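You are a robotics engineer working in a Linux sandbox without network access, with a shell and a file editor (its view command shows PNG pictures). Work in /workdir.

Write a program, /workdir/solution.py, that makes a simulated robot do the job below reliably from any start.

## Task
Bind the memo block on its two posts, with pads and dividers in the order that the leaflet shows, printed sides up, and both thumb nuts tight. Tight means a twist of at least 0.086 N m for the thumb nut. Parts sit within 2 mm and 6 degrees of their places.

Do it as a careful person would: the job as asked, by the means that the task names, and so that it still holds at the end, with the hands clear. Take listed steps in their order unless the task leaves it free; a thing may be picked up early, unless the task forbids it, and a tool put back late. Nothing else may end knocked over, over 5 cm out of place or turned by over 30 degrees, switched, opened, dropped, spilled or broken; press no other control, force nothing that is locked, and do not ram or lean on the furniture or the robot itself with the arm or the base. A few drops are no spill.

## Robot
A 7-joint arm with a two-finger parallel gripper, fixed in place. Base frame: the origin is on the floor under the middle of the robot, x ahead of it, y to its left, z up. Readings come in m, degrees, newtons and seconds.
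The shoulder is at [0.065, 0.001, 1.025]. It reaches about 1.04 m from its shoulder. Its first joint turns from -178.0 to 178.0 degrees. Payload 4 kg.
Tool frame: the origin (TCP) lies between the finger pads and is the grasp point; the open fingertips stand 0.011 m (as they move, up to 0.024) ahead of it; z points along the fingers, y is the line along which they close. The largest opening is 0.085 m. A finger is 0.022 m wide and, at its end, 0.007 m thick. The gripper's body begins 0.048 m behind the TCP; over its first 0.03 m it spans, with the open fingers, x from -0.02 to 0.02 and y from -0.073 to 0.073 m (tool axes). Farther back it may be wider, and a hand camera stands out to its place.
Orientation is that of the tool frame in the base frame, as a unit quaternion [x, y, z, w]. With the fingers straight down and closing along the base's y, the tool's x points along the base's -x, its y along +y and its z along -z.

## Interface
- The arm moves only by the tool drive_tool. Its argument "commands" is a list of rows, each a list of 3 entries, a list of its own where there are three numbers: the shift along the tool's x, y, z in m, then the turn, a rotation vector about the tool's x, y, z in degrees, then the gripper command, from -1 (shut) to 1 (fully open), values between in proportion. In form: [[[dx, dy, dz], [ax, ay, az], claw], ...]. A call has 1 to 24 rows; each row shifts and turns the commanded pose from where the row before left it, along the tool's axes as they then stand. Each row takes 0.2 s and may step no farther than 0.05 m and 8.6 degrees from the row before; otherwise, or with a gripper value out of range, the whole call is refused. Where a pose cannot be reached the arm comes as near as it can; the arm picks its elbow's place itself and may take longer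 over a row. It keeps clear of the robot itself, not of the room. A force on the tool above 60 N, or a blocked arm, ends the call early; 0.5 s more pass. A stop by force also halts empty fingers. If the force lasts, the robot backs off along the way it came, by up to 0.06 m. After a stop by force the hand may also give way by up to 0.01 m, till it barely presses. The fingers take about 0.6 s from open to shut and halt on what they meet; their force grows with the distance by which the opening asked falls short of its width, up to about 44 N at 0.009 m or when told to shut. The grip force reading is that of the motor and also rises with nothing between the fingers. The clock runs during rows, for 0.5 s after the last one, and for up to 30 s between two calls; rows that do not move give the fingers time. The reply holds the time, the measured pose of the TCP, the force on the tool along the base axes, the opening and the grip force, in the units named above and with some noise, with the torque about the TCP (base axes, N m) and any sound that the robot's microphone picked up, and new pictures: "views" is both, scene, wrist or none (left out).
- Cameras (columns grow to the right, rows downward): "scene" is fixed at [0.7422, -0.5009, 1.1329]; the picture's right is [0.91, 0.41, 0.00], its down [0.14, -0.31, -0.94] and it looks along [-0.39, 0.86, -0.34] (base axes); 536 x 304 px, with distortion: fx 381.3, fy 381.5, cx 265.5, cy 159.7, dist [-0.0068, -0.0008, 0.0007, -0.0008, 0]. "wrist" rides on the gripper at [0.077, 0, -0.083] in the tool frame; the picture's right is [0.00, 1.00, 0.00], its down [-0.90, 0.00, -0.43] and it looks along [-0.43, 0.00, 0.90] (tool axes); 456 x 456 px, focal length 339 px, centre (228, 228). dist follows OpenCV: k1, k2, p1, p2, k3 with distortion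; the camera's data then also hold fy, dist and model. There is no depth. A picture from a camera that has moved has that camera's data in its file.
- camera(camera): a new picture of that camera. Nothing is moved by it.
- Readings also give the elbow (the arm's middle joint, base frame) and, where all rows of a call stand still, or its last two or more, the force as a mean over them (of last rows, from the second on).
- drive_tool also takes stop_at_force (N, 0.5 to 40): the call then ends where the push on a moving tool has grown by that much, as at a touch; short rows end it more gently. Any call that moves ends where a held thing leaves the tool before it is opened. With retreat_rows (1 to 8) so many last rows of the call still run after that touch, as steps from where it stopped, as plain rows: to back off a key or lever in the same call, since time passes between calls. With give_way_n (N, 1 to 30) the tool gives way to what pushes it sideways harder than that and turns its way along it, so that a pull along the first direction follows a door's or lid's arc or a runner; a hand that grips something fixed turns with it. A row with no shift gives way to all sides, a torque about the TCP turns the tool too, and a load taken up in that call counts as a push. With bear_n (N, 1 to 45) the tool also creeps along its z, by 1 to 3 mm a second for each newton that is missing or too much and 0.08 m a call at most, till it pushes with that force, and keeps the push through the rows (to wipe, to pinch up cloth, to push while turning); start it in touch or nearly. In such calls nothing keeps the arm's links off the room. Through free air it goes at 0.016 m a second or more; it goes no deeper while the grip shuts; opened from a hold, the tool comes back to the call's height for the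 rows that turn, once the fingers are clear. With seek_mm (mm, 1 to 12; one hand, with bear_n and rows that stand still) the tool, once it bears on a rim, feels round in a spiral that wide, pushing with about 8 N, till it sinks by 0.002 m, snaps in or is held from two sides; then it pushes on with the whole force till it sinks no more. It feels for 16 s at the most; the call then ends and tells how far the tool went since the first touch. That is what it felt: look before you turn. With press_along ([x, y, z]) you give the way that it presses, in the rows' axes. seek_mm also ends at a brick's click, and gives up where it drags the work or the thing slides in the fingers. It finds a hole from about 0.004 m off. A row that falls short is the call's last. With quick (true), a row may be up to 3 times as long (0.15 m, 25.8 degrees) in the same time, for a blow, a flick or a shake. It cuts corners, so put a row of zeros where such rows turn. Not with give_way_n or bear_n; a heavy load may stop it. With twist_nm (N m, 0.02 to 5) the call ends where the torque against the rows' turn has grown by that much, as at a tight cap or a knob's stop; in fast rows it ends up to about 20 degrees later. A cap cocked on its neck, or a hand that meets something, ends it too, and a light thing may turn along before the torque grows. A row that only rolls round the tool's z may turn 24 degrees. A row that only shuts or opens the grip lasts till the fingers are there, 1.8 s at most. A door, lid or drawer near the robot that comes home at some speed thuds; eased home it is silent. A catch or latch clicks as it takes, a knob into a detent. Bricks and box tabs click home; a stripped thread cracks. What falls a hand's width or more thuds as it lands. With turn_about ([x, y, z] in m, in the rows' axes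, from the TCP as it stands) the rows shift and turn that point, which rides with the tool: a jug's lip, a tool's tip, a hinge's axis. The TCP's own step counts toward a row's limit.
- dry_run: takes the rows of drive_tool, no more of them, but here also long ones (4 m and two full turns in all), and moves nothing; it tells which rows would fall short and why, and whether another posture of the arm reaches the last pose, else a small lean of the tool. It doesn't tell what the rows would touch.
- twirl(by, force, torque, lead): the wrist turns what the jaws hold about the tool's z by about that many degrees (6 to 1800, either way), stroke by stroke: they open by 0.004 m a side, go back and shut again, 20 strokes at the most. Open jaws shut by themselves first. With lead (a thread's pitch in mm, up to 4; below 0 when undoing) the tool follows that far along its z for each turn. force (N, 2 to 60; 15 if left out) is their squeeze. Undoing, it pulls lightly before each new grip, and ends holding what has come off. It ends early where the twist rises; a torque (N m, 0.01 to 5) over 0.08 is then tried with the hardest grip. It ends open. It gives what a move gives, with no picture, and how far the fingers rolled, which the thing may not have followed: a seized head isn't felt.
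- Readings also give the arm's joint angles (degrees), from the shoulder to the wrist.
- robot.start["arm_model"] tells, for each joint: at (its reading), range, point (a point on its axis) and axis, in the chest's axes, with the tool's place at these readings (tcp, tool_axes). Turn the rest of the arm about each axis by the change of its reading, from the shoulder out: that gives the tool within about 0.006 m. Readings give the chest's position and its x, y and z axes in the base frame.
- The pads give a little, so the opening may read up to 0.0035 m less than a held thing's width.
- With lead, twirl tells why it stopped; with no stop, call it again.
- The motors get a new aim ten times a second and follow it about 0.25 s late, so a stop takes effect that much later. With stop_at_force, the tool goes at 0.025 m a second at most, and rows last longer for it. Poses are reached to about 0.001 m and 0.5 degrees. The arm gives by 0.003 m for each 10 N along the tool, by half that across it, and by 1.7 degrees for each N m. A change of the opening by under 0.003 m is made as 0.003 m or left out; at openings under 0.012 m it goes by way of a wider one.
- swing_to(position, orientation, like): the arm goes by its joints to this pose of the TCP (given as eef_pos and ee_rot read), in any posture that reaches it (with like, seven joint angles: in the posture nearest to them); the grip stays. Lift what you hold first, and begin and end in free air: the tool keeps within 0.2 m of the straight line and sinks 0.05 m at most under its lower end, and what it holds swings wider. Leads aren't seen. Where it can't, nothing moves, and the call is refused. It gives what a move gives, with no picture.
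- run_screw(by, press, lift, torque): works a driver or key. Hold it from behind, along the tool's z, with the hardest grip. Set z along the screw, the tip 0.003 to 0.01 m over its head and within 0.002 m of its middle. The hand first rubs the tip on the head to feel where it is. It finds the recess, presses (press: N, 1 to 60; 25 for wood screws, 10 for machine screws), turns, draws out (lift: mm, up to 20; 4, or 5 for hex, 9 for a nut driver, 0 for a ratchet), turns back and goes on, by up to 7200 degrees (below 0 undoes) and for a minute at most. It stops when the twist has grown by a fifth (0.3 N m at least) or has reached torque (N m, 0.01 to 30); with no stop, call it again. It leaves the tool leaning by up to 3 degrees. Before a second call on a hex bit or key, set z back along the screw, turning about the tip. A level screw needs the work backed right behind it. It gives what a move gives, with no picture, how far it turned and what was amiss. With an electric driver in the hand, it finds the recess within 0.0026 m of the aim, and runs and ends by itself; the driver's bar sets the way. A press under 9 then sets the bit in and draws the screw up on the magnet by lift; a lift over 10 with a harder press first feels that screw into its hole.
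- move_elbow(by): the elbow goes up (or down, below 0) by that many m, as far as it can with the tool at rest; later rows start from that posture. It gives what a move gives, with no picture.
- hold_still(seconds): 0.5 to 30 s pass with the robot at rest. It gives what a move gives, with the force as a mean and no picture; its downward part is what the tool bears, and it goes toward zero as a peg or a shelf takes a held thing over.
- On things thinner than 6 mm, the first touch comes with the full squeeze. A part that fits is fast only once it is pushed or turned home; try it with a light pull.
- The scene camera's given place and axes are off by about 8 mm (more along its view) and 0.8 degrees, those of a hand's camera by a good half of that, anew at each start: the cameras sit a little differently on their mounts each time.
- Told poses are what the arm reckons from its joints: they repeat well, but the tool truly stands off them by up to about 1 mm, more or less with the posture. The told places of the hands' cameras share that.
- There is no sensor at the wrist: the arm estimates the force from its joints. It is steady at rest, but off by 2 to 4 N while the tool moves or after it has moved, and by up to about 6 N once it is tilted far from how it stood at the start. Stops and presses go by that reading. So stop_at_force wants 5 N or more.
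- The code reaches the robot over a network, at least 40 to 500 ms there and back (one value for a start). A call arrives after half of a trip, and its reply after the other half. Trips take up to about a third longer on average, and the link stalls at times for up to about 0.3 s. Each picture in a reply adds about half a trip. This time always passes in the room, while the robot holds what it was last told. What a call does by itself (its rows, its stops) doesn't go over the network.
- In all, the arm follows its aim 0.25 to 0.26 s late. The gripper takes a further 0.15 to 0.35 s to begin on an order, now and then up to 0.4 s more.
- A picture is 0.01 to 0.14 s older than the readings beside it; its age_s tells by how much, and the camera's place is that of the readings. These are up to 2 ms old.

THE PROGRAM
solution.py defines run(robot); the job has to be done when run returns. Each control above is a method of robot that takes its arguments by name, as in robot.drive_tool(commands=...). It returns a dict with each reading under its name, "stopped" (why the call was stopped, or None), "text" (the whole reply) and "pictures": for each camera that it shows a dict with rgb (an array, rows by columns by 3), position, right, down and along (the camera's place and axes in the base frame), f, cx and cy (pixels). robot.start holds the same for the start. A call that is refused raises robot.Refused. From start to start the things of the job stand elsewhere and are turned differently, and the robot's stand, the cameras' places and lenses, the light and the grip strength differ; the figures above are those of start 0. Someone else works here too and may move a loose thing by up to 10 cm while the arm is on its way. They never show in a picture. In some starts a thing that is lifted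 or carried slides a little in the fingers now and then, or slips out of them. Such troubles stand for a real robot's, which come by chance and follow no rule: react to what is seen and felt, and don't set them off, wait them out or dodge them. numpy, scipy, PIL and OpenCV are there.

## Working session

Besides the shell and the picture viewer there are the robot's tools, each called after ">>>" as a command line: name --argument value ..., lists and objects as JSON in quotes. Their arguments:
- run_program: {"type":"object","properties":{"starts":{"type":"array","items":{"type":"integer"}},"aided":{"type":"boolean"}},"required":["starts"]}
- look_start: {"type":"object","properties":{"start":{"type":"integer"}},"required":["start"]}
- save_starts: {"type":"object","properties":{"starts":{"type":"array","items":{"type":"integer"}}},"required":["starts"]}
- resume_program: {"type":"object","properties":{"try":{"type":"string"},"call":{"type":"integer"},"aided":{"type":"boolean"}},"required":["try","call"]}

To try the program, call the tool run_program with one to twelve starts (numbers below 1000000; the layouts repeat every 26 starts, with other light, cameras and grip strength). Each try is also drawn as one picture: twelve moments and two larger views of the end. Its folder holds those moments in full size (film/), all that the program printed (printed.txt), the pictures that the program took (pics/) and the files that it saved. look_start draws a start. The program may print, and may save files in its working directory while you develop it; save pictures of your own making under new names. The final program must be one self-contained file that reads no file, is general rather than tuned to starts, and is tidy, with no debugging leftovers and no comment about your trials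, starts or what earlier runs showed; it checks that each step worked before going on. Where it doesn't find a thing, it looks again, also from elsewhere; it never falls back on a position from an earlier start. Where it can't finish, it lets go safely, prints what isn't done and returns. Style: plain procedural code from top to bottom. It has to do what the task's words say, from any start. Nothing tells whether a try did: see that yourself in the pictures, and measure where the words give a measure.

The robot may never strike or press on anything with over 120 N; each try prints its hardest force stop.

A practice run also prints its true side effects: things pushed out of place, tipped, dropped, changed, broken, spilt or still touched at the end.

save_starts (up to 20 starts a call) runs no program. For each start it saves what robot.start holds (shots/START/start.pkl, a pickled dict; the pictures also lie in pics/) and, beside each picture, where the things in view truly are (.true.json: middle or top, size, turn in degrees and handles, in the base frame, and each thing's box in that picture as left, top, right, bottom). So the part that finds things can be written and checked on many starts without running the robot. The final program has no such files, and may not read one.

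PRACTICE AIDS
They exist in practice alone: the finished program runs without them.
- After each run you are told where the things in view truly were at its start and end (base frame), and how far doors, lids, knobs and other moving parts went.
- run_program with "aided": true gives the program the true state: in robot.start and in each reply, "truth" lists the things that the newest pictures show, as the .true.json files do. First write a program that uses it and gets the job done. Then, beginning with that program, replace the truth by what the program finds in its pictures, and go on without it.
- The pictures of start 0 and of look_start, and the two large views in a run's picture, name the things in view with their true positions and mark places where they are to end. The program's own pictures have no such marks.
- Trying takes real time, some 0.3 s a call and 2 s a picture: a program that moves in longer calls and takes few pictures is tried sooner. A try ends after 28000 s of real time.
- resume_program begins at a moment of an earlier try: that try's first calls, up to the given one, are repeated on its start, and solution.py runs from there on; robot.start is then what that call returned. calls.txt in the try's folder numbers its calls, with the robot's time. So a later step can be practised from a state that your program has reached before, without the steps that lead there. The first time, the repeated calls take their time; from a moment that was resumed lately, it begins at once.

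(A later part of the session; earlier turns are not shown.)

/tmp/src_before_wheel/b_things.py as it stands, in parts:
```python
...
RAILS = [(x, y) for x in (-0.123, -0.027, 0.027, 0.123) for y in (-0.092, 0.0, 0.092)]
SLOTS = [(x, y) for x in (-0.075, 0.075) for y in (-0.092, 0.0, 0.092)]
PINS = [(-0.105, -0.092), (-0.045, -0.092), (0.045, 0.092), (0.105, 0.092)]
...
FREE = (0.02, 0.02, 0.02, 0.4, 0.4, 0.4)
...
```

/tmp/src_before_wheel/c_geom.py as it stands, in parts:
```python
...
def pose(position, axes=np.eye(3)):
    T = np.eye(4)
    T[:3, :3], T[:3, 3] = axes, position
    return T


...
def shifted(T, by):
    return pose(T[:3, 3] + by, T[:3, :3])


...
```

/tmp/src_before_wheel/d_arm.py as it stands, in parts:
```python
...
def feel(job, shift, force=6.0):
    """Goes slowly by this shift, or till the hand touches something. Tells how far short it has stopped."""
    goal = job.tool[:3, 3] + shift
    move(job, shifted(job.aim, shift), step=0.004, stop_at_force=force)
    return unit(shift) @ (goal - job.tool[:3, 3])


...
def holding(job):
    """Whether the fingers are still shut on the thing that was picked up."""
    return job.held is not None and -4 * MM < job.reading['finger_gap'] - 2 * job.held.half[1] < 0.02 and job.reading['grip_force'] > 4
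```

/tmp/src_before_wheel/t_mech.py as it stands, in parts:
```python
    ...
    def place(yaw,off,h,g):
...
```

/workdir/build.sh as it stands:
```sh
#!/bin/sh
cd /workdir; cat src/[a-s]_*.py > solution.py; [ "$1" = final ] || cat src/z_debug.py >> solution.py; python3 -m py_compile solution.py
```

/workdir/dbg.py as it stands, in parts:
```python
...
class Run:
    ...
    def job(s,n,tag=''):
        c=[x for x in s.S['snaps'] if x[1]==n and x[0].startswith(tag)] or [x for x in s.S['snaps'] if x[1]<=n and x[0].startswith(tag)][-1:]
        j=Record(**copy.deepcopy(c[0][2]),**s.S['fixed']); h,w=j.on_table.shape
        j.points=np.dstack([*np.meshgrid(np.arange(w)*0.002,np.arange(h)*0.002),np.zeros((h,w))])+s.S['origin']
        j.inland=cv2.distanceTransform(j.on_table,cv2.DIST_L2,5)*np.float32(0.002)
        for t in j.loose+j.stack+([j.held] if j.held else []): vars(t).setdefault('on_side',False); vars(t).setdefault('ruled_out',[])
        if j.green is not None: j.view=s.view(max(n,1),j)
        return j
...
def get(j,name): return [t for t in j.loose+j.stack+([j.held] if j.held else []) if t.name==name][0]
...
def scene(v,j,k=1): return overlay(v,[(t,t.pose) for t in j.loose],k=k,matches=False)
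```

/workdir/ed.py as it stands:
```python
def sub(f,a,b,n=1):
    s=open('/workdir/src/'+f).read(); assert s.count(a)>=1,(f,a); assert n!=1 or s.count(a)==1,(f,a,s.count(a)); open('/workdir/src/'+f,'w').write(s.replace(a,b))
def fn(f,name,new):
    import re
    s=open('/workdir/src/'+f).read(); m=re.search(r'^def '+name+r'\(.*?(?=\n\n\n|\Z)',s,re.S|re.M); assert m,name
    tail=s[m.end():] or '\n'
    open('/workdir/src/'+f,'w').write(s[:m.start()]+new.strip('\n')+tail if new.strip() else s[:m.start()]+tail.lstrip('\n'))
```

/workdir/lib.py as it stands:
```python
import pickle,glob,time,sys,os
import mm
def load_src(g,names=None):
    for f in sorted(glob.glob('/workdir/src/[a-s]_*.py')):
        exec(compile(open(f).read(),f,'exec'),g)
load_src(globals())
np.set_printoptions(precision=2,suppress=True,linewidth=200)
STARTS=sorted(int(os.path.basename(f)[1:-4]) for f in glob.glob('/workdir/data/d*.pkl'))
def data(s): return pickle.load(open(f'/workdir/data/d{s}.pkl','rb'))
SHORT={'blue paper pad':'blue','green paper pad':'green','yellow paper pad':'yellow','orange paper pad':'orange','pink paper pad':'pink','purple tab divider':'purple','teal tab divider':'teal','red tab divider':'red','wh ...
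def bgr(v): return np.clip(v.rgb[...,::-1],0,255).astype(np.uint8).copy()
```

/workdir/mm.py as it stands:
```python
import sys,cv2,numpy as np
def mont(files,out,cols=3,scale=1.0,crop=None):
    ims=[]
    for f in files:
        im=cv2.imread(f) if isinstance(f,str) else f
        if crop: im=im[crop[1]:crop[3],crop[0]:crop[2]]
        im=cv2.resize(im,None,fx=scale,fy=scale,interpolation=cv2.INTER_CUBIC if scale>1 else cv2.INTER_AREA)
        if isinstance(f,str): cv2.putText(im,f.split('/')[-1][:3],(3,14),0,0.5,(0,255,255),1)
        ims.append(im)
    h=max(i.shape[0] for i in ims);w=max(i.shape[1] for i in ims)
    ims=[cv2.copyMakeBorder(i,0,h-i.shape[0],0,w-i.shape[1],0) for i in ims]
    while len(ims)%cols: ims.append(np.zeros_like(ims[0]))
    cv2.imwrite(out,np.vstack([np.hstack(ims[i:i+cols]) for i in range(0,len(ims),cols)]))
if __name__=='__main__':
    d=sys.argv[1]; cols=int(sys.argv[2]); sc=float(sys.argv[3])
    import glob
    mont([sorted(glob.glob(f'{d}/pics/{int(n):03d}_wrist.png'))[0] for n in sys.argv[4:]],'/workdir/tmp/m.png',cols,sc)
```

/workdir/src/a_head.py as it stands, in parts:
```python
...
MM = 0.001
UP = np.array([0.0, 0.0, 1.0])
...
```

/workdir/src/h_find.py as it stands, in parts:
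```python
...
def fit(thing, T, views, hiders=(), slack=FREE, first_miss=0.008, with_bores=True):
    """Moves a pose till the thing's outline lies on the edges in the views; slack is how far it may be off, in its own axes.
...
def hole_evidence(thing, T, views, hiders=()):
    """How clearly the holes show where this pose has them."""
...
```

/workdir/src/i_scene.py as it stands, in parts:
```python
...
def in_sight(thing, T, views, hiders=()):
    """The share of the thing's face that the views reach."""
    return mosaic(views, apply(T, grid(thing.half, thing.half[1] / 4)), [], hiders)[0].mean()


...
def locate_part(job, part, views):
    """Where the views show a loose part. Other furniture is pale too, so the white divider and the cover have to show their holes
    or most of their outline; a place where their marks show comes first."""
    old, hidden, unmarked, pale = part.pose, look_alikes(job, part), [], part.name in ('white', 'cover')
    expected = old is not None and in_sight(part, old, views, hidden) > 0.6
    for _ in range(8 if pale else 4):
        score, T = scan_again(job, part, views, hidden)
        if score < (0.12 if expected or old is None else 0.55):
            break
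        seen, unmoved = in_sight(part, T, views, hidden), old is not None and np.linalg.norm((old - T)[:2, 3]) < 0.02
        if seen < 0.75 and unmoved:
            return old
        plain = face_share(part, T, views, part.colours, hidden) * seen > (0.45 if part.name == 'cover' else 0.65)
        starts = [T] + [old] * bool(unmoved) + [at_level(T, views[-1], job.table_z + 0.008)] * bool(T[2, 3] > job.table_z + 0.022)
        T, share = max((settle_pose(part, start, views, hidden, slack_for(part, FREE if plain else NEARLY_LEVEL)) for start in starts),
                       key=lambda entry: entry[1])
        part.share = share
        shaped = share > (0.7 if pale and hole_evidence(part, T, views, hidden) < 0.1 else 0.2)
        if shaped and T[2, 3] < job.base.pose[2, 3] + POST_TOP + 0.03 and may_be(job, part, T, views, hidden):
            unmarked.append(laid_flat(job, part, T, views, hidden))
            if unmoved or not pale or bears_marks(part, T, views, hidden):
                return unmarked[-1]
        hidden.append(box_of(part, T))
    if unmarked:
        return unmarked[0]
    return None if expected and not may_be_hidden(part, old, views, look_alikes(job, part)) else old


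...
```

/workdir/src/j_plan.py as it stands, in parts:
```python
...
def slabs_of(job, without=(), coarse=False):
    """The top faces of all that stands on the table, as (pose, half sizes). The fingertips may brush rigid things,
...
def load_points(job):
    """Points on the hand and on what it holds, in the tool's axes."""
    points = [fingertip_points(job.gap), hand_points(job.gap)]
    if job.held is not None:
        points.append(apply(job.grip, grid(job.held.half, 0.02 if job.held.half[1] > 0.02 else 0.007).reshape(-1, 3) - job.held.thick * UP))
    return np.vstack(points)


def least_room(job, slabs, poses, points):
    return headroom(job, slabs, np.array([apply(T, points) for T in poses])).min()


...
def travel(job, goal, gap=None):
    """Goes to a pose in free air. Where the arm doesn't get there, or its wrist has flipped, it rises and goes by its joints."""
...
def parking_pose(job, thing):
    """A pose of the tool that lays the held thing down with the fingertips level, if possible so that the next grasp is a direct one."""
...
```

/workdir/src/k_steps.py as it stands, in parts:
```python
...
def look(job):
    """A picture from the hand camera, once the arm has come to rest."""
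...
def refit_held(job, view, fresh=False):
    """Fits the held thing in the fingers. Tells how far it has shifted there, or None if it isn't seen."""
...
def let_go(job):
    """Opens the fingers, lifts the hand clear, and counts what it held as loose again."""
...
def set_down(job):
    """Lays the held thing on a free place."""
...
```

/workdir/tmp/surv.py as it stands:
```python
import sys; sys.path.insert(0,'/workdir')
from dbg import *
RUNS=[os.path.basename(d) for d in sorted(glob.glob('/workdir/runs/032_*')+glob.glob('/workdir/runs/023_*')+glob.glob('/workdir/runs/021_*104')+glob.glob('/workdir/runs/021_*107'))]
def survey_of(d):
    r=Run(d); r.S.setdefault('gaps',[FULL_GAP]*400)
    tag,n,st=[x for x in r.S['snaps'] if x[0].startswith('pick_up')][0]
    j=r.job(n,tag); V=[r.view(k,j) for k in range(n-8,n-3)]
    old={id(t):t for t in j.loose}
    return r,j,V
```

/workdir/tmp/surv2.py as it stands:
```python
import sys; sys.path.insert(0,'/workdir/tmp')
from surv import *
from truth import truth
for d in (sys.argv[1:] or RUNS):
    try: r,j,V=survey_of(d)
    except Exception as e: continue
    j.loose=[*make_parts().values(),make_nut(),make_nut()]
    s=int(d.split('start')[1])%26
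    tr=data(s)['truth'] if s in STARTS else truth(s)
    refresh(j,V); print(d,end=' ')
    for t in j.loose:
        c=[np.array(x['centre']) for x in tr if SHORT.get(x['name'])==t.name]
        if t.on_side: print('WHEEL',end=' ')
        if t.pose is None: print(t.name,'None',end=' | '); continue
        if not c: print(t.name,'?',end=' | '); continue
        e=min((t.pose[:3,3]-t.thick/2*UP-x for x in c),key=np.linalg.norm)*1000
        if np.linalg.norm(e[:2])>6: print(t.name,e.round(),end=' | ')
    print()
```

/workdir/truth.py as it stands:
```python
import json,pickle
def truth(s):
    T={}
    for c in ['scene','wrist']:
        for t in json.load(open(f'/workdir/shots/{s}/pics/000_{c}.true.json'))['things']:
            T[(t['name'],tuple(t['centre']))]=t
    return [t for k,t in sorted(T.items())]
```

```bash
cd /workdir && cat > tmp/pale.py <<'P'
from dbg import *
import sys
for d in sorted(glob.glob('runs/048_*')+glob.glob('runs/044_*'))[int(sys.argv[1])::2]:
    r=Run(os.path.basename(d)); seen=set(); out=[]
    for tag,n,st in r.S['snaps']:
        if tag.startswith('best_grasp') and n not in seen and st['held'] is None:
            seen.add(n); j=r.job(n,tag); v=j.view
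            for t in j.loose:
                if t.name in('white','cover') and t.pose is not None and in_sight(t,t.pose,[v])>0.3:
                    T=locate_part(j,t,[v])
                    if T is None or np.linalg.norm((T-t.pose)[:3,3])>0.004: out.append('v%d %s %s'%(n,t.name,None if T is None else np.round((T-t.pose)[:3,3]*1000)))
    print(d[5:],' | '.join(out),flush=True)
P
(python3 -m tmp.pale 0 > tmp/p0.txt &  python3 -m tmp.pale 1 > tmp/p1.txt; wait); cat tmp/p0.txt tmp/p1.txt | cut -c1-300; python3 tmp/surv2.py $(ls runs | grep -E "^04[48]_") | cut -c1-200
```

```text
044_start146 
044_start148 
044_start150 
044_start152 
044_start154 
044_start156 
048_start149 
048_start155 
048_start158 
048_start160 
044_start147 
044_start149 
044_start151 
044_start153 
044_start155 
044_start157 v63 white None | v69 white None | v71 white None | v73 white None | v101 white [  -6. -156.   -0.] | v102 white None
048_start150 
048_start157 v121 cover None | v122 cover None | v127 cover None | v128 cover None | v129 cover None | v130 cover None | v131 cover None | v133 cover None | v135 cover None | v136 cover None | v137 cover None | v138 cover None | v147 cover None
048_start159 v38 cover None | v39 cover None
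048_start161 
044_start146 teal None | 
044_start147 
044_start148 white [10. 12.  1.] | 
044_start149 
044_start150 red None | 
044_start151 teal None | 
044_start152 
044_start153 
044_start154 white None | nut [ 248. -302.    1.] | 
044_start155 
044_start156 
044_start157 green None | yellow [-238.  410.   10.] | pink None | cover [-571.  498.    9.] | 
048_start149 
048_start150 red None | 
048_start155 
048_start157 green None | yellow [-237.  410.    9.] | pink None | cover [-571.  498.    9.] | 
048_start158 
048_start159 
048_start160 
048_start161 
```

```bash
cd /workdir && python3 - <<'P'
from dbg import *
import mm
r=Run('048_start159'); ims=[]
for n in(38,39):
    j=r.job(n,'best_grasp'); t=get(j,'cover'); v=j.view
    print(np.round(t.pose[:3,3]*1000),in_sight(t,t.pose,[v]),hole_evidence(t,t.pose,[v]),fit(t,t.pose,[v],(),FREE)[1]); ims.append(scene(v,j))
mm.mont(ims,'tmp/m.png',2,1)
P
```

```text
[685. 214. 765.] 0.9883040935672515 0.12365618 0.42857142857142855
[693. 221. 765.] 0.7543859649122807 0.0045986176 0.6161616161616161
```

View /workdir/tmp/m.png

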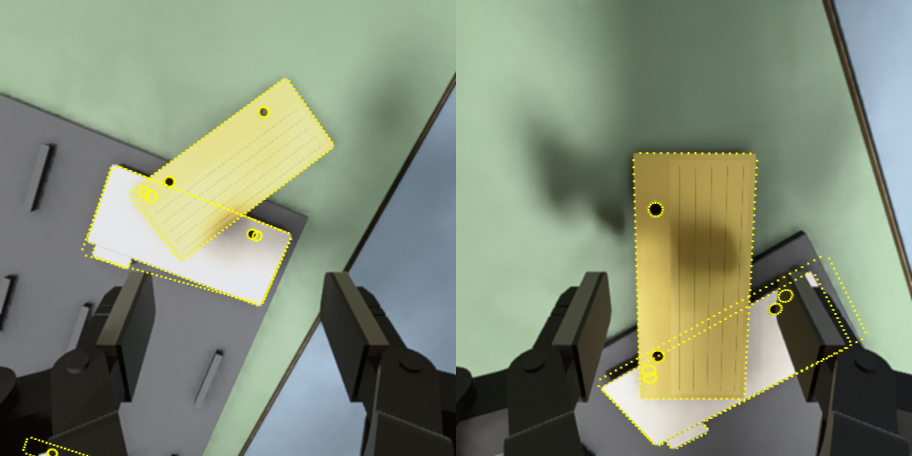

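```bash
cd /workdir && python3 - <<'P'
from ed import *
sub('i_scene.py','''    if unmarked:
        return unmarked[0]''','''    if unmarked and (expected or old is None):
        return unmarked[0]''')
P
./build.sh; sed -n 255,305p src/j_plan.py; sed -n 176,254p src/j_plan.py; grep -n "" runs/048_start158/log.txt | sed -n '/pick_up yellow/,/thread_on/p' | cut -c1-190 | head -70
```

```text
                found.append(other)
    return found


def free_places(job, thing):
    """The poses in which the held thing could lie flat with room for the fingers, the handiest first.
    Where a lost thing was last seen is not free."""
    slabs = slabs_of(job) + [(pose((*other.last_seen[:2], job.table_z + 0.017)), (0.05, 0.05))
                             for other in job.loose if other.pose is None and other.last_seen is not None]
    points = job.points[::2, ::2]
    ground = -headroom(job, slabs, points) + MM
    levels = [job.table_z] + [board.pose[2, 3] for board in job.boards]
    radius, places = np.linalg.norm((points - SHOULDER)[..., :2], axis=2), []
    crowded = cv2.distanceTransform((ground < job.table_z + 0.02).astype(np.uint8), cv2.DIST_L2, 5) * 0.004
    inland = job.inland[::2, ::2]
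    cost = (0.5 * np.linalg.norm((points - job.aim[:3, 3])[..., :2], axis=2) + abs(radius - 0.5)
            + 3 * np.maximum(0.08 - np.minimum(crowded, inland), 0) + (radius > 0.67))
    needs, now = Record(name='space', half=np.maximum(thing.half + (0.008, 0.016), 0.03)), heading((job.aim @ job.grip)[:3, 0])
    for yaw in range(0, 180, 15):
        face = stencils(needs, yaw, 0.004, 0.009)[0]
        for level in levels:
            flat = (abs(ground - level) < 0.2 * MM) & (inland > 0)
            fits = (cv2.filter2D(flat.astype(np.float32), -1, face, borderType=cv2.BORDER_CONSTANT) > 0.9995) & (abs(radius - 0.53) < 0.2)
            places += [(cost[row, column] + abs(wrap(way - now)) / 900, (*points[row, column, :2], level + thing.thick), way)
                       for row, column in np.argwhere(fits[::2, ::2]) * 2 for way in (yaw, yaw + 180)]
    space = grid(needs.half, 0.004)
    for slot in [board.pose @ pose((x, y, RAIL_HEIGHT)) for board in job.boards for x, y in SLOTS if thing.name != 'nut']:
        if headroom(job, slabs, apply(slot, space)).min() > 0:
            at = np.argmin(np.linalg.norm((points - slot[:3, 3])[..., :2], axis=2))
            places += [(cost.flat[at] - 0.1, tuple(slot[:3, 3] + thing.thick * UP), heading(way * slot[:3, 0])) for way in (1, -1)]
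    return (pose(position, turn('z', yaw)) for _, position, yaw in sorted(places))


def can_lower_to(job, slabs, T):
    return (reachable(T, -0.01) and reachable(shifted(T, 0.04 * UP)) and abs(roll_of(T)) < 140
            and least_room(job, slabs, [T], hand_points(0.07)) > 0.004)


def parking_pose(job, thing):
    """A pose of the tool that lays the held thing down with the fingertips level, if possible so that the next grasp is a direct one."""
    unroll = Rotation.align_vectors([job.grip[:3, 2] * (1, 0, 1)], [job.grip[:3, 2]])[0].as_matrix()
    grip, slabs, tried = pose(job.grip[:3, 3], unroll @ job.grip[:3, :3]), slabs_of(job), []
    for place in free_places(job, thing):
        T = place @ inverse(grip)
        if all(abs(T - other)[:3].max() > 0.1 for other in tried) and can_lower_to(job, slabs, T):
            plan = best_grasp(job, Record(**{**vars(thing), 'pose': place, 'failed': []}), True)
            if plan is not None and plan.direct and plan.cost < 4:
                return T
            tried.append(T)
        if len(tried) > 30:
            break
def may_hide_another(job, thing):
    return any(other.pose is None and other.last_seen is not None and np.linalg.norm(other.last_seen - thing.pose[:3, 3]) < 0.07
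               for other in job.loose)


def plan_grasps(job, thing, without=(), skew=0.0, roll=0.0):
    """The ways to take the thing across its width. A leaning fingertip bites even on a thin edge.
    Skew and roll turn the fingers from square to the thing's sides, about its normal and about its length."""
    is_nut, slabs, square = thing.name == 'nut', slabs_of(job, [thing, *without]), skew == roll == 0
    slant, drop = abs(np.tan(np.radians(skew))), thing.half[1] * abs(np.sin(np.radians(roll)))
    width = 2 * thing.half[1] * np.hypot(1, slant) + 0.012 * slant
    tips, hand = fingertip_points(width + OPEN_BY, width + OPEN_BY / 2, width), hand_points(width + OPEN_BY)
    wanted, least = (0.0095, 0.005) if is_nut else (0.0055, 0.0013 if square else 0.0005)
    if not is_nut and may_hide_another(job, thing):
        wanted = max(thing.thick - MM, 1.6 * MM)
    shifts = np.array([0.0]) if is_nut else np.arange(-0.048, 0.049, 0.004) * (1 - 0.6 * slant)
    plans = []
    for spin in range(0, 360, 15 if is_nut and not thing.on_side else 180):
        frame = thing.pose @ pose(np.zeros(3), turn('x', roll) @ turn('z', spin + skew))
        for lean in (0, 15, 25, 35, 45) if is_nut else (14, 22, 30, 38, 46, 54):
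            axes, up = fingers_down(0, lean), frame[:3, 2]
            bite = axes @ (-0.011, 0, tip_ahead(width))
            first = frame @ pose(-(bite + drop) * UP - (axes @ (0, 0, 0.016) if is_nut else bite + (0.005, 0, 0)) * (1, 0, 0), axes)
            moves = shifts[:, None, None] * thing.pose[:3, 0] - wanted * up
            lack = np.maximum(-headroom(job, slabs, apply(first, tips) + moves).min(axis=1),
                              0.003 - headroom(job, slabs, apply(first, hand) + moves).min(axis=1))
            for shift, depth in zip(shifts, wanted - np.maximum(lack, 0) * up[2]):
                T = shifted(first, shift * thing.pose[:3, 0] - depth * up)
                on_tab = thing.tab is not None and abs(shift + 0.002 * frame[:3, 0] @ thing.pose[:3, 0] - thing.tab) < 0.024 + 0.026 * slant
                if depth > least and not on_tab and abs(roll_of(T)) < MAX_ROLL - 12 and reachable(T) and reachable(shifted(T, 0.03 * up)):
                    cost = (abs(shift) / 0.03 + lean / 20 + max(0, wanted - 0.0015 - depth) / MM + (abs(skew) + abs(roll)) / 12
                            + max(0, abs(roll_of(T)) - 125) / 20 + abs(roll_of(T)) / 300)
                    plans.append(Record(tool=T, up=up, width=width, depth=depth, cost=cost, square=square, spin=spin, lean=lean, shift=shift,
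                                        skew=skew, roll=roll))
    return plans


def best_grasp(job, thing, to_bind):
    """The best grasp; for a thing that is to go on its posts, one that allows this without setting it down on the way."""
    plans, slope = plan_grasps(job, thing), np.degrees(np.arcsin(thing.pose[2, 1]))
    if thing.name != 'nut' and (len(thing.failed) > 1 or all(plan.depth < 0.002 for plan in plans)):
        ways = [(skew, -roll) for skew in (0, -12, 12, -20, 20, -28, 28) for roll in np.arange(0, slope * 1.1, np.copysign(4, slope)).tolist() or [0]]
        plans += [plan for skew, roll in ways[1:] for plan in plan_grasps(job, thing, (), skew, roll)]
    best, level = None, angle_between(thing.pose[:3, 2], UP) < 1
    for plan in sorted(plans, key=lambda plan: plan.cost):
        if best is not None and plan.cost - 3.0 * thing.upside_down > best.cost:
            break
        plan.cost += sum(2.0 for old in thing.failed if old.spin == plan.spin and abs(old.shift - plan.shift) < 0.012 and old.square == plan.square)
        grip, plan.direct = inverse(plan.tool) @ thing.pose, to_bind and plan.square and (level or thing.name != 'nut')
        if thing.upside_down:
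            plan.direct = plan.direct and plan.lean > 45 and plan.shift * np.sign(grip[0, 0]) < -0.035
            plan.cost -= 3.0 * plan.direct
        elif plan.direct:
            placing = placing_pose(job, thing, grip)
            plan.direct = placing is not None
            plan.cost += max(0, abs(roll_of(placing)) - 125) / 20 if plan.direct else 0.0
        plan.cost += 4.0 * (to_bind and not plan.direct)
        best = plan if best is None or plan.cost < best.cost else best
    return best


def lying_on(job, thing, views):
    """The loose things that lie on this one, as their heights and the colours where they overlap show."""
    found = []
    face = apply(thing.pose, grid(thing.half - MM, 0.002).reshape(-1, 3))
    if thing.tab is not None:
        face = np.vstack([face, apply(thing.pose, grid((0.011, 0.003), 0.002).reshape(-1, 3) + (thing.tab, -0.03, 0))])
    for other in job.loose:
        if other is thing or other.pose is None:
            continue
        local = apply(inverse(other.pose), face)
        under = (abs(local[:, :2]) < other.half - MM).all(axis=1)
        if other.name == 'nut':
            under &= np.linalg.norm(local[:, :2], axis=1) < other.half[0] - MM
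        if under.sum() > 2:
            alike = set(thing.colours) & set(other.colours)
            tints = [[c for c in t.colours if not (alike and LABELS[c] == 'glare')] for t in (other, thing)]
            theirs, own, _ = mosaic(views, face[None, under], [lambda v, c=c: odds_of(v, c) for c in tints])
            if np.mean(theirs - own) + np.clip(-local[under, 2].mean() / 0.004, -0.7, 0.7) > 0:
107:  342 v45  pick_up yellow True
108:  348 v46   best_grasp yellow -> plan(spin180 lean14 shift0 depth5.5 cost4.7 roll-11 INDIRECT) (706.5 -13.9 752.9 y168.6 t8.4) sh0.97
109:  352 v47   best_grasp yellow -> plan(spin180 lean14 shift0 depth5.5 cost4.7 roll-11 INDIRECT) (706.3 -13.6 752.9 y168.6 t8.2) sh0.95
110:  364 v47   feel  -> -0.21m  z769.7
111:  368 v48   refit_held  -> 0.84m (-4.5 0.1 17.6 y179.8 t13.8) gap51.9 F18 sh0.43 0.96
112:  368 v48  pick_up -> True gap51.9 F18
113:  368 v48  set_down
114:  368 v48   best_grasp yellow -> plan(spin0 lean14 shift0 depth5.5 cost0.9 roll-69 direct) (512.4 125.6 757.7 y-45.1 t0.0) sh0.95
115:  368 v48   parking_pose yellow -> (512.2 125.7 775.9 y134.7 t13.8) 
116:  375 v49   refit_held  -> 0.00m (-4.5 0.1 17.6 y179.8 t13.8) gap51.9 F18 sh0.91 0.91
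117:  378 v49   feel  -> 2.71m touch z774.0
118:  381 v49  set_down -> None 
119:  381 v49  pick_up yellow True
120:  384 v50   best_grasp yellow -> plan(spin180 lean14 shift0 depth2.5 cost7.1 roll134 INDIRECT) (511.3 124.2 755.7 y-44.9 t13.7) sh0.96
121:  390 v51   best_grasp yellow -> plan(spin180 lean14 shift0 depth3.7 cost5.8 roll133 INDIRECT) (511.6 124.7 756.2 y-44.9 t12.2) sh0.98
122:  399 v51   feel  -> 0.38m  z775.0
123:  403 v52   refit_held  -> 0.40m (-4.7 0.1 18.9 y-179.7 t14.0) gap51.9 F18 sh0.82 0.98
124:  403 v52  pick_up -> True gap51.9 F18
125:  403 v52  set_down
126:  403 v52   best_grasp yellow -> plan(spin0 lean14 shift0 depth5.5 cost0.9 roll-69 direct) (512.4 125.6 757.7 y-45.1 t0.0) sh0.98
127:  403 v52   parking_pose yellow -> (512.4 125.5 777.2 y135.2 t14.0) 
128:  406 v53   refit_held  -> 0.00m (-4.7 0.1 18.9 y-179.7 t14.0) gap51.9 F19 sh0.97 0.96
129:  409 v53   feel  -> 4.70m touch z775.2
130:  412 v53  set_down -> None 
131:  412 v53  pick_up yellow True
132:  415 v54   best_grasp yellow -> plan(spin180 lean14 shift0 depth2.7 cost6.9 roll134 INDIRECT) (511.4 124.4 756.0 y-45.3 t13.8) sh0.96
133:  420 v55   best_grasp yellow -> plan(spin180 lean14 shift0 depth3.7 cost5.9 roll133 INDIRECT) (511.8 124.8 756.5 y-45.3 t12.8) sh0.95
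134:  431 v55   feel  -> 0.21m  z775.3
135:  436 v56   refit_held  -> 0.56m (-4.5 0.1 19.1 y-179.9 t14.2) gap51.9 F18 sh0.44 0.94
136:  436 v56  pick_up -> True gap51.9 F18
137:  436 v56  set_down
138:  436 v56   best_grasp yellow -> plan(spin0 lean14 shift0 depth5.5 cost0.9 roll-69 direct) (512.4 125.6 757.7 y-45.1 t0.0) sh0.95
139:  436 v56   parking_pose yellow -> (512.6 125.3 777.3 y135.0 t14.2) 
140:  439 v57   refit_held  -> 0.00m (-4.5 0.1 19.1 y-179.9 t14.2) gap51.9 F18 sh0.93 0.94
141:  441 v57   feel  -> 4.48m touch z775.7
142:  444 v57  set_down -> None 
143:  444 v57  pick_up yellow True
144:  448 v58   best_grasp yellow -> plan(spin180 lean14 shift0 depth2.4 cost7.2 roll135 INDIRECT) (513.0 123.1 755.9 y-44.8 t14.1) sh0.97
145:  454 v59   best_grasp yellow -> plan(spin0 lean14 shift0 depth5.5 cost0.9 roll-67 direct) (513.3 124.2 756.7 y-44.9 t9.4) sh0.97
146:  469 v59   feel  -> -0.35m  z773.4
147:  474 v60   refit_held  -> 1.07m (-5.4 -0.4 16.3 y0.0 t14.6) gap51.9 F18 sh0.15 0.79
148:  474 v60  pick_up -> True gap51.9 F18
149:  474 v60  thread_on
```

```bash
cd /workdir && grep -n "SLOTS\|PINS\|RAILS" src/[a-s]_*.py; python3 - <<'P'
from ed import *
sub('b_things.py',"SLOTS = [(x, y) for x in (-0.075, 0.075) for y in (-0.092, 0.0, 0.092)]","SLOTS = [(-0.075, 0.0), (-0.075, 0.092), (0.075, -0.092), (0.075, 0.0)]")
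P
./build.sh; grep -n "" runs/048_start150/log.txt | sed -n '/v84/,/v92/p' | cut -c1-190 | head -40;  grep -n "" runs/048_start150/log.txt | sed -n '/v33/,/v40/p' | cut -c1-190 | head -40
```

```text
src/b_things.py:28:RAILS = [(x, y) for x in (-0.123, -0.027, 0.027, 0.123) for y in (-0.092, 0.0, 0.092)]
src/b_things.py:29:SLOTS = [(x, y) for x in (-0.075, 0.075) for y in (-0.092, 0.0, 0.092)]
src/b_things.py:30:PINS = [(-0.105, -0.092), (-0.045, -0.092), (0.045, 0.092), (0.105, 0.092)]
src/j_plan.py:12:        slabs += [(board.pose @ pose((x, y, RAIL_HEIGHT - 0.5 * MM)), (0.004, 0.026)) for x, y in RAILS]
src/j_plan.py:13:        slabs += [(board.pose @ pose((x, y, RAIL_HEIGHT - 0.5 * MM)), (0.004, 0.004)) for x, y in PINS]
src/j_plan.py:281:    for slot in [board.pose @ pose((x, y, RAIL_HEIGHT)) for board in job.boards for x, y in SLOTS if thing.name != 'nut']:
214:  696 v84   refit_held  -> 0.93m (-5.3 -0.1 16.7 y0.1 t13.7) gap51.8 F25 sh0.58 0.85
215:  696 v84  pick_up -> True gap51.8 F25
216:  696 v84  thread_on
217:  696 v84   hover_over_posts
218:  696 v84    sighting_pose (540.1 442.4 831.9 y72.2 t13.7) -> (564.5 371.5 835.9 y72.2 t13.7) [-60. -45.   4.]
219:  702 v85    refit_held  -> 0.00m (-5.3 -0.1 16.7 y0.1 t13.7) gap51.8 F25 sh0.83 0.85
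220:  702 v85    refit_base  -> False (541.4 440.7 765.9 y72.2 t0.0)
221:  702 v85    find_base [] -> False (541.4 440.7 765.9 y72.2 t0.0)
222:  702 v85    look_for_base
223:  706 v86     find_base [] -> False (541.4 440.7 765.9 y72.2 t0.0)
224:  717 v87     find_base [] -> False (541.4 440.7 765.9 y72.2 t0.0)
225:  728 v88     find_base [] -> True (541.7 441.4 765.9 y72.0 t0.0)
226:  728 v88    look_for_base -> True 
227:  728 v88    sighting_pose (540.3 443.1 831.9 y72.0 t13.7) -> (564.5 372.2 835.9 y72.0 t13.7) [-60. -45.   4.]
228:  734 v89    refit_held  -> 0.00m (-5.3 -0.1 16.7 y0.1 t13.7) gap51.8 F25 sh0.84 0.84
229:  734 v89    refit_base  -> False (541.7 441.4 765.9 y72.0 t0.0)
230:  734 v89    find_base [] -> False (541.7 441.4 765.9 y72.0 t0.0)
231:  734 v89    look_for_base
232:  739 v90     find_base [] -> False (541.7 441.4 765.9 y72.0 t0.0)
233:  748 v91     find_base [] -> True (542.0 441.4 765.9 y72.0 t0.0)
234:  748 v91    look_for_base -> True 
235:  748 v91    sighting_pose (540.6 443.1 831.9 y72.0 t13.7) -> (450.7 409.2 835.9 y72.0 t13.7) [-60.  75.   4.]
236:  753 v92    refit_held  -> 0.00m (-5.3 -0.1 16.7 y0.1 t13.7) gap51.8 F26 sh0.87 0.86
71:  264 v33    best_grasp orange -> plan(spin0 lean22 shift-4 depth4.2 cost1.3 roll-21 INDIRECT) (399.6 698.8 754.3 y47.5 t11.9) sh0.91
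72:  272 v33    feel  -> -0.29m  z773.2
73:  276 v34    refit_held  -> 0.37m (-0.9 -0.1 20.5 y-0.2 t22.0) gap51.8 F26 sh0.89 0.90
74:  276 v34   pick_up -> True gap51.8 F26
75:  276 v34   set_down
76:  276 v34    best_grasp orange -> plan(spin0 lean14 shift0 depth5.5 cost1.1 roll-112 direct) (356.2 550.1 756.9 y-44.2 t0.0) sh0.91
77:  276 v34    parking_pose orange -> (351.3 554.9 776.3 y-44.4 t22.0) 
78:  282 v35    refit_held  -> 0.00m (-0.9 -0.1 20.5 y-0.2 t22.0) gap51.8 F24 sh0.69 0.69
79:  284 v35    feel  -> 27.49m touch z797.5
80:  286 v35   set_down -> None 
81:  286 v35  pick_up -> False gap62.1 F0
82:  286 v35  pick_up teal True
83:  290 v36   best_grasp teal -> plan(spin180 lean14 shift-16 depth5.5 cost2.9 roll81 direct) (419.9 615.9 754.9 y-44.3 t0.0) sh1.00
84:  296 v37   best_grasp teal -> plan(spin180 lean14 shift-16 depth5.5 cost2.9 roll81 direct) (419.8 615.9 754.9 y-44.3 t0.0) sh0.97
85:  306 v37   feel  -> -0.31m  z771.8
86:  311 v38   refit_held  -> 1.18m (-21.7 -0.0 13.5 y179.9 t14.1) gap51.8 F25 sh0.65 0.82
87:  311 v38  pick_up -> True gap51.8 F25
88:  311 v38  thread_on
89:  311 v38   hover_over_posts
90:  311 v38    sighting_pose (534.3 424.1 832.8 y-107.8 t14.1) -> None 
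91:  311 v38   hover_over_posts -> None 
92:  311 v38   set_down
93:  311 v38    best_grasp teal -> plan(spin0 lean14 shift-16 depth5.5 cost1.9 roll-129 direct) (184.5 588.8 754.9 y-44.2 t0.0) sh0.97
94:  311 v38    parking_pose teal -> (171.8 601.2 773.3 y135.7 t14.1) 
95:  318 v39    refit_held  -> 0.00m (-21.7 -0.0 13.5 y179.9 t14.1) gap51.8 F26 sh0.84 0.82
96:  320 v39    feel  -> 2.19m touch z772.3
97:  324 v39   set_down -> None 
98:  324 v39  thread_on -> False 
99:  324 v39  pick_up teal True
100:  326 v40   best_grasp teal -> plan(spin0 lean14 shift-16 depth5.5 cost1.9 roll-129 direct) (184.6 589.3 754.9 y-44.5 t0.0) sh1.00
```

```bash
cd /workdir && python3 - <<'P'
from ed import *
fn('k_steps.py','set_down','''def set_down(job):
    """Lays the held thing on a free place. A touch well above the ground may be a false one, so the hand then feels on."""
    goal = parking_pose(job, job.held) if holding(job) else None
    if goal is not None and travel(job, shifted(goal, 0.025 * UP)) and holding(job):
        refit_held(job, look(job))
    if holding(job):
        room = least_room(job, slabs_of(job), [job.aim], load_points(job))
        short = feel(job, -(room - 1.5 * MM) * UP)
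        if short > 0.008:
            feel(job, -short * UP)
    let_go(job)
''')
P
./build.sh; sed -n 1,135p src/j_plan.py
```

```text
# ---------------------------------------------------------------- keeping clear of things

def slabs_of(job, without=(), coarse=False):
    """The top faces of all that stands on the table, as (pose, half sizes). The fingertips may brush rigid things,
    so these count a little lower than they are, and loose things a little higher."""
    slabs = [(job.leaflet.pose @ pose((0, 0, 0.008)), job.leaflet.half + 0.012),
             (pose(apply(job.leaflet.pose, (0, 0.15, 0)), turn('z', heading(job.leaflet.pose[:3, 0]))) @ pose((0, 0.03, 0.01)), (0.222, 0.04))]
    for board in job.boards:
        slabs.append((shifted(board.pose, -MM * UP), board.half + 1.5 * MM))
        slabs += [(board.pose @ pose((x, y, RAIL_HEIGHT - 0.5 * MM)), (0.004, 0.026)) for x, y in RAILS]
        slabs += [(board.pose @ pose((x, y, RAIL_HEIGHT - 0.5 * MM)), (0.004, 0.004)) for x, y in PINS]
    top = POST_TOP + 0.008 * bool(job.nuts_on)
    slabs.append((job.base.pose @ pose((0, 0, top * coarse)), job.base.half + 3 * MM))
    slabs.append((job.base.pose @ pose((0, -0.002, stack_height(job))), (0.061, 0.031)))
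    slabs += [(job.base.pose @ pose((x, POST_Y, top)), [0.014 if x in job.nuts_on else 0.006] * 2) for x in (-POST_X, POST_X)]
    for thing in job.loose:
        if thing.pose is not None and not any(thing is other for other in without):
            slabs.append((thing.pose @ pose((0, 0, 0.8 * MM)), thing.half + 1.5 * MM))
            if thing.tab is not None:
                slabs.append((thing.pose @ pose((thing.tab, -0.03, 0.8 * MM)), (0.0135, 0.0055)))
    return slabs


def headroom(job, slabs, points):
    """How high each point is above whatever lies under it."""
    room = points[..., 2] - job.table_z + MM
    low, high = points.reshape(-1, 3).min(axis=0), points.reshape(-1, 3).max(axis=0)
    for T, half in slabs:
        if np.linalg.norm((np.clip(T[:3, 3], low, high) - T[:3, 3])[:2]) < np.hypot(*half):
            local = apply(inverse(T), points)
            height = local[..., 2] / T[2, 2]
            over = (abs(local[..., 0] - height * T[2, 0]) < half[0]) & (abs(local[..., 1] - height * T[2, 1]) < half[1])
            room = np.where(over, np.minimum(room, height), room)
    return room


def fingertip_points(*gaps):
    return np.array([(x, side * (gap / 2 + y), tip_ahead(gap)) for gap in gaps for side in (-1, 1)
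                     for x in np.linspace(-0.011, 0.011, 7) for y in (0, 0.007)])


def hand_points(gap):
    """Points on the fingers above their tips, the gripper's body, the camera and the wrist."""
    boxes = finger_boxes(gap)
    boxes = boxes[1:3] + boxes[4:] + [corners_of((-0.02, -0.073, -0.078), (0.02, 0.073, -0.048)),
                                      corners_of((0.04, -0.04, -0.115), (0.1, 0.04, -0.075))]
    edges = [(a + b) / 2 for box in boxes for i, a in enumerate(box) for b in box[i:] if np.sum(a != b) < 2]
    return np.vstack([edges] + [round_rim((0, 0), 0.052, 8, 1)[:, :3] - back * UP for back in np.arange(0.1, 0.36, 0.05)])


def load_points(job):
    """Points on the hand and on what it holds, in the tool's axes."""
    points = [fingertip_points(job.gap), hand_points(job.gap)]
    if job.held is not None:
        points.append(apply(job.grip, grid(job.held.half, 0.02 if job.held.half[1] > 0.02 else 0.007).reshape(-1, 3) - job.held.thick * UP))
    return np.vstack(points)


def least_room(job, slabs, poses, points):
    return headroom(job, slabs, np.array([apply(T, points) for T in poses])).min()


def drawn_in(job, T, height, share):
    """The pose at another height, and this share of the way to an upright pose in the clear middle of the table."""
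    middle = SHOULDER + 0.42 * toward(job.bearing)
    lean = Rotation.from_matrix(T[:3, :3] @ fingers_down(yaw_of(T)).T).as_rotvec()
    position = T[:3, 3] + share * (middle - T[:3, 3])
    axes = Rotation.from_rotvec(lean * min(1, max(1 - share, 0.27 / (np.linalg.norm(lean) + 1e-9)))).as_matrix()
    return pose((*position[:2], height), axes @ fingers_down(yaw_of(T)))


def skimming(job, slabs, points, path):
    """The path with its heights changed so that the load is carried low and rises only where it has to."""
    places = np.array([T[:3, 3] for T in path])
    clouds = np.array([apply(T, points) for T in path])
    room = np.minimum(headroom(job, slabs, clouds).min(axis=1) - 0.014, clouds[..., 2].min(axis=1) - job.table_z - CARRY_HEIGHT)
    needs = np.r_[places[0, 2], (places[:, 2] - room)[1:-1], places[-1, 2]]
    apart = np.linalg.norm((clouds[1:] - clouds[:-1])[..., :2], axis=2)[:, -1].clip(0.008).cumsum()
    apart = abs(np.subtract.outer(*[np.r_[0, apart]] * 2))
    heights = (needs - 1.5 * np.maximum(apart - 0.016, 0)).max(axis=1)
    return through(path[0], *(shifted(T, (z - T[2, 3]) * UP) for T, z in zip(path, heights)), path[-1], step=0.018)


def route(job, start, goal):
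    """The shortest low way from start to goal that the arm can follow with the hand and its load clear of everything."""
    slabs, points, loaded = slabs_of(job, coarse=True), load_points(job), job.held is not None
    needed = min(0.012, least_room(job, slabs, (start, goal), points) - MM)
    lowest = min(start[2, 3], goal[2, 3])
    ways = [(rise * (1 + 4 * loaded) + 0.25 * max(shares) + 0.05 * sum(shares), rise, shares) for rise in (0, 0.025, 0.05, 0.08, 0.12, 0.18, 0.25)
            for shares in ((0, 0), (0.25, 0.25), (0.5, 0), (0, 0.5), (0.6, 0.6), (1, 0), (0, 1), (1, 1))]
    for _, rise, shares in sorted(ways):
        stops = [drawn_in(job, T, max(T[2, 3], lowest + rise), share) for T, share in zip((start, goal), shares)]
        close = through(start, *stops, goal, step=0.015)
        if loaded and rise == 0:
            close = skimming(job, slabs, points, close)
        if all(reachable(T, 0.006) for T in close[3:]) and least_room(job, slabs, close, points) > needed:
            return close if loaded else through(start, *stops, goal)
    return None


def travel(job, goal, gap=None):
    """Goes to a pose in free air. Where the arm doesn't get there, or its wrist has flipped, it rises and goes by its joints."""
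    job.gap = job.gap if gap is None else gap
    raise_elbow(job)
    path = route(job, job.aim, goal) if job.reading['joint angles'][5] > 0 else None
    if path is not None and follow(job, path):
        if off_aim(job) > 1.5 * MM:
            job.aim = job.tool
            move(job, goal)
        return True
    if job.held is not None and not holding(job):
        return False
    high = job.table_z + 0.27
    move(job, shifted(job.aim, 0.03 * UP), drawn_in(job, job.aim, high, 0.7))
    swing(job, drawn_in(job, goal, high, 0.7))
    path = route(job, job.aim, goal)
    return path is not None and follow(job, path)


def aimed_at(point, axes, distance):
    """The pose from which the camera has the point at that distance, a little above the middle of its picture."""
    sight = axes @ CAMERA_AXES @ unit(np.array([0, -0.17, 1]))
    return pose(point - distance * sight - axes @ CAMERA_AT, axes)


def viewpoint(job, point, distance, aside=0.0):
    """A pose within reach and clear of things from which to look down on the point, or that far to one side of it."""
    slabs, points, near_yaw = slabs_of(job, coarse=True), load_points(job), wrap(yaw_of(job.aim) - bearing(point))
    yaws = sorted((0, -25, 25, -50, 50), key=lambda yaw: abs(yaw - near_yaw))
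    poses = [aimed_at(point, fingers_down(bearing(point) + yaw, lean), distance + further) @ pose((0, aside, 0))
             for further in (0, 0.05, 0.1) for lean in (15, 25, 35, 5, 45) for yaw in yaws]
    return next((T for T in poses if reachable(T, -0.01) and least_room(job, slabs, [T], points) > 0.02), None)
```

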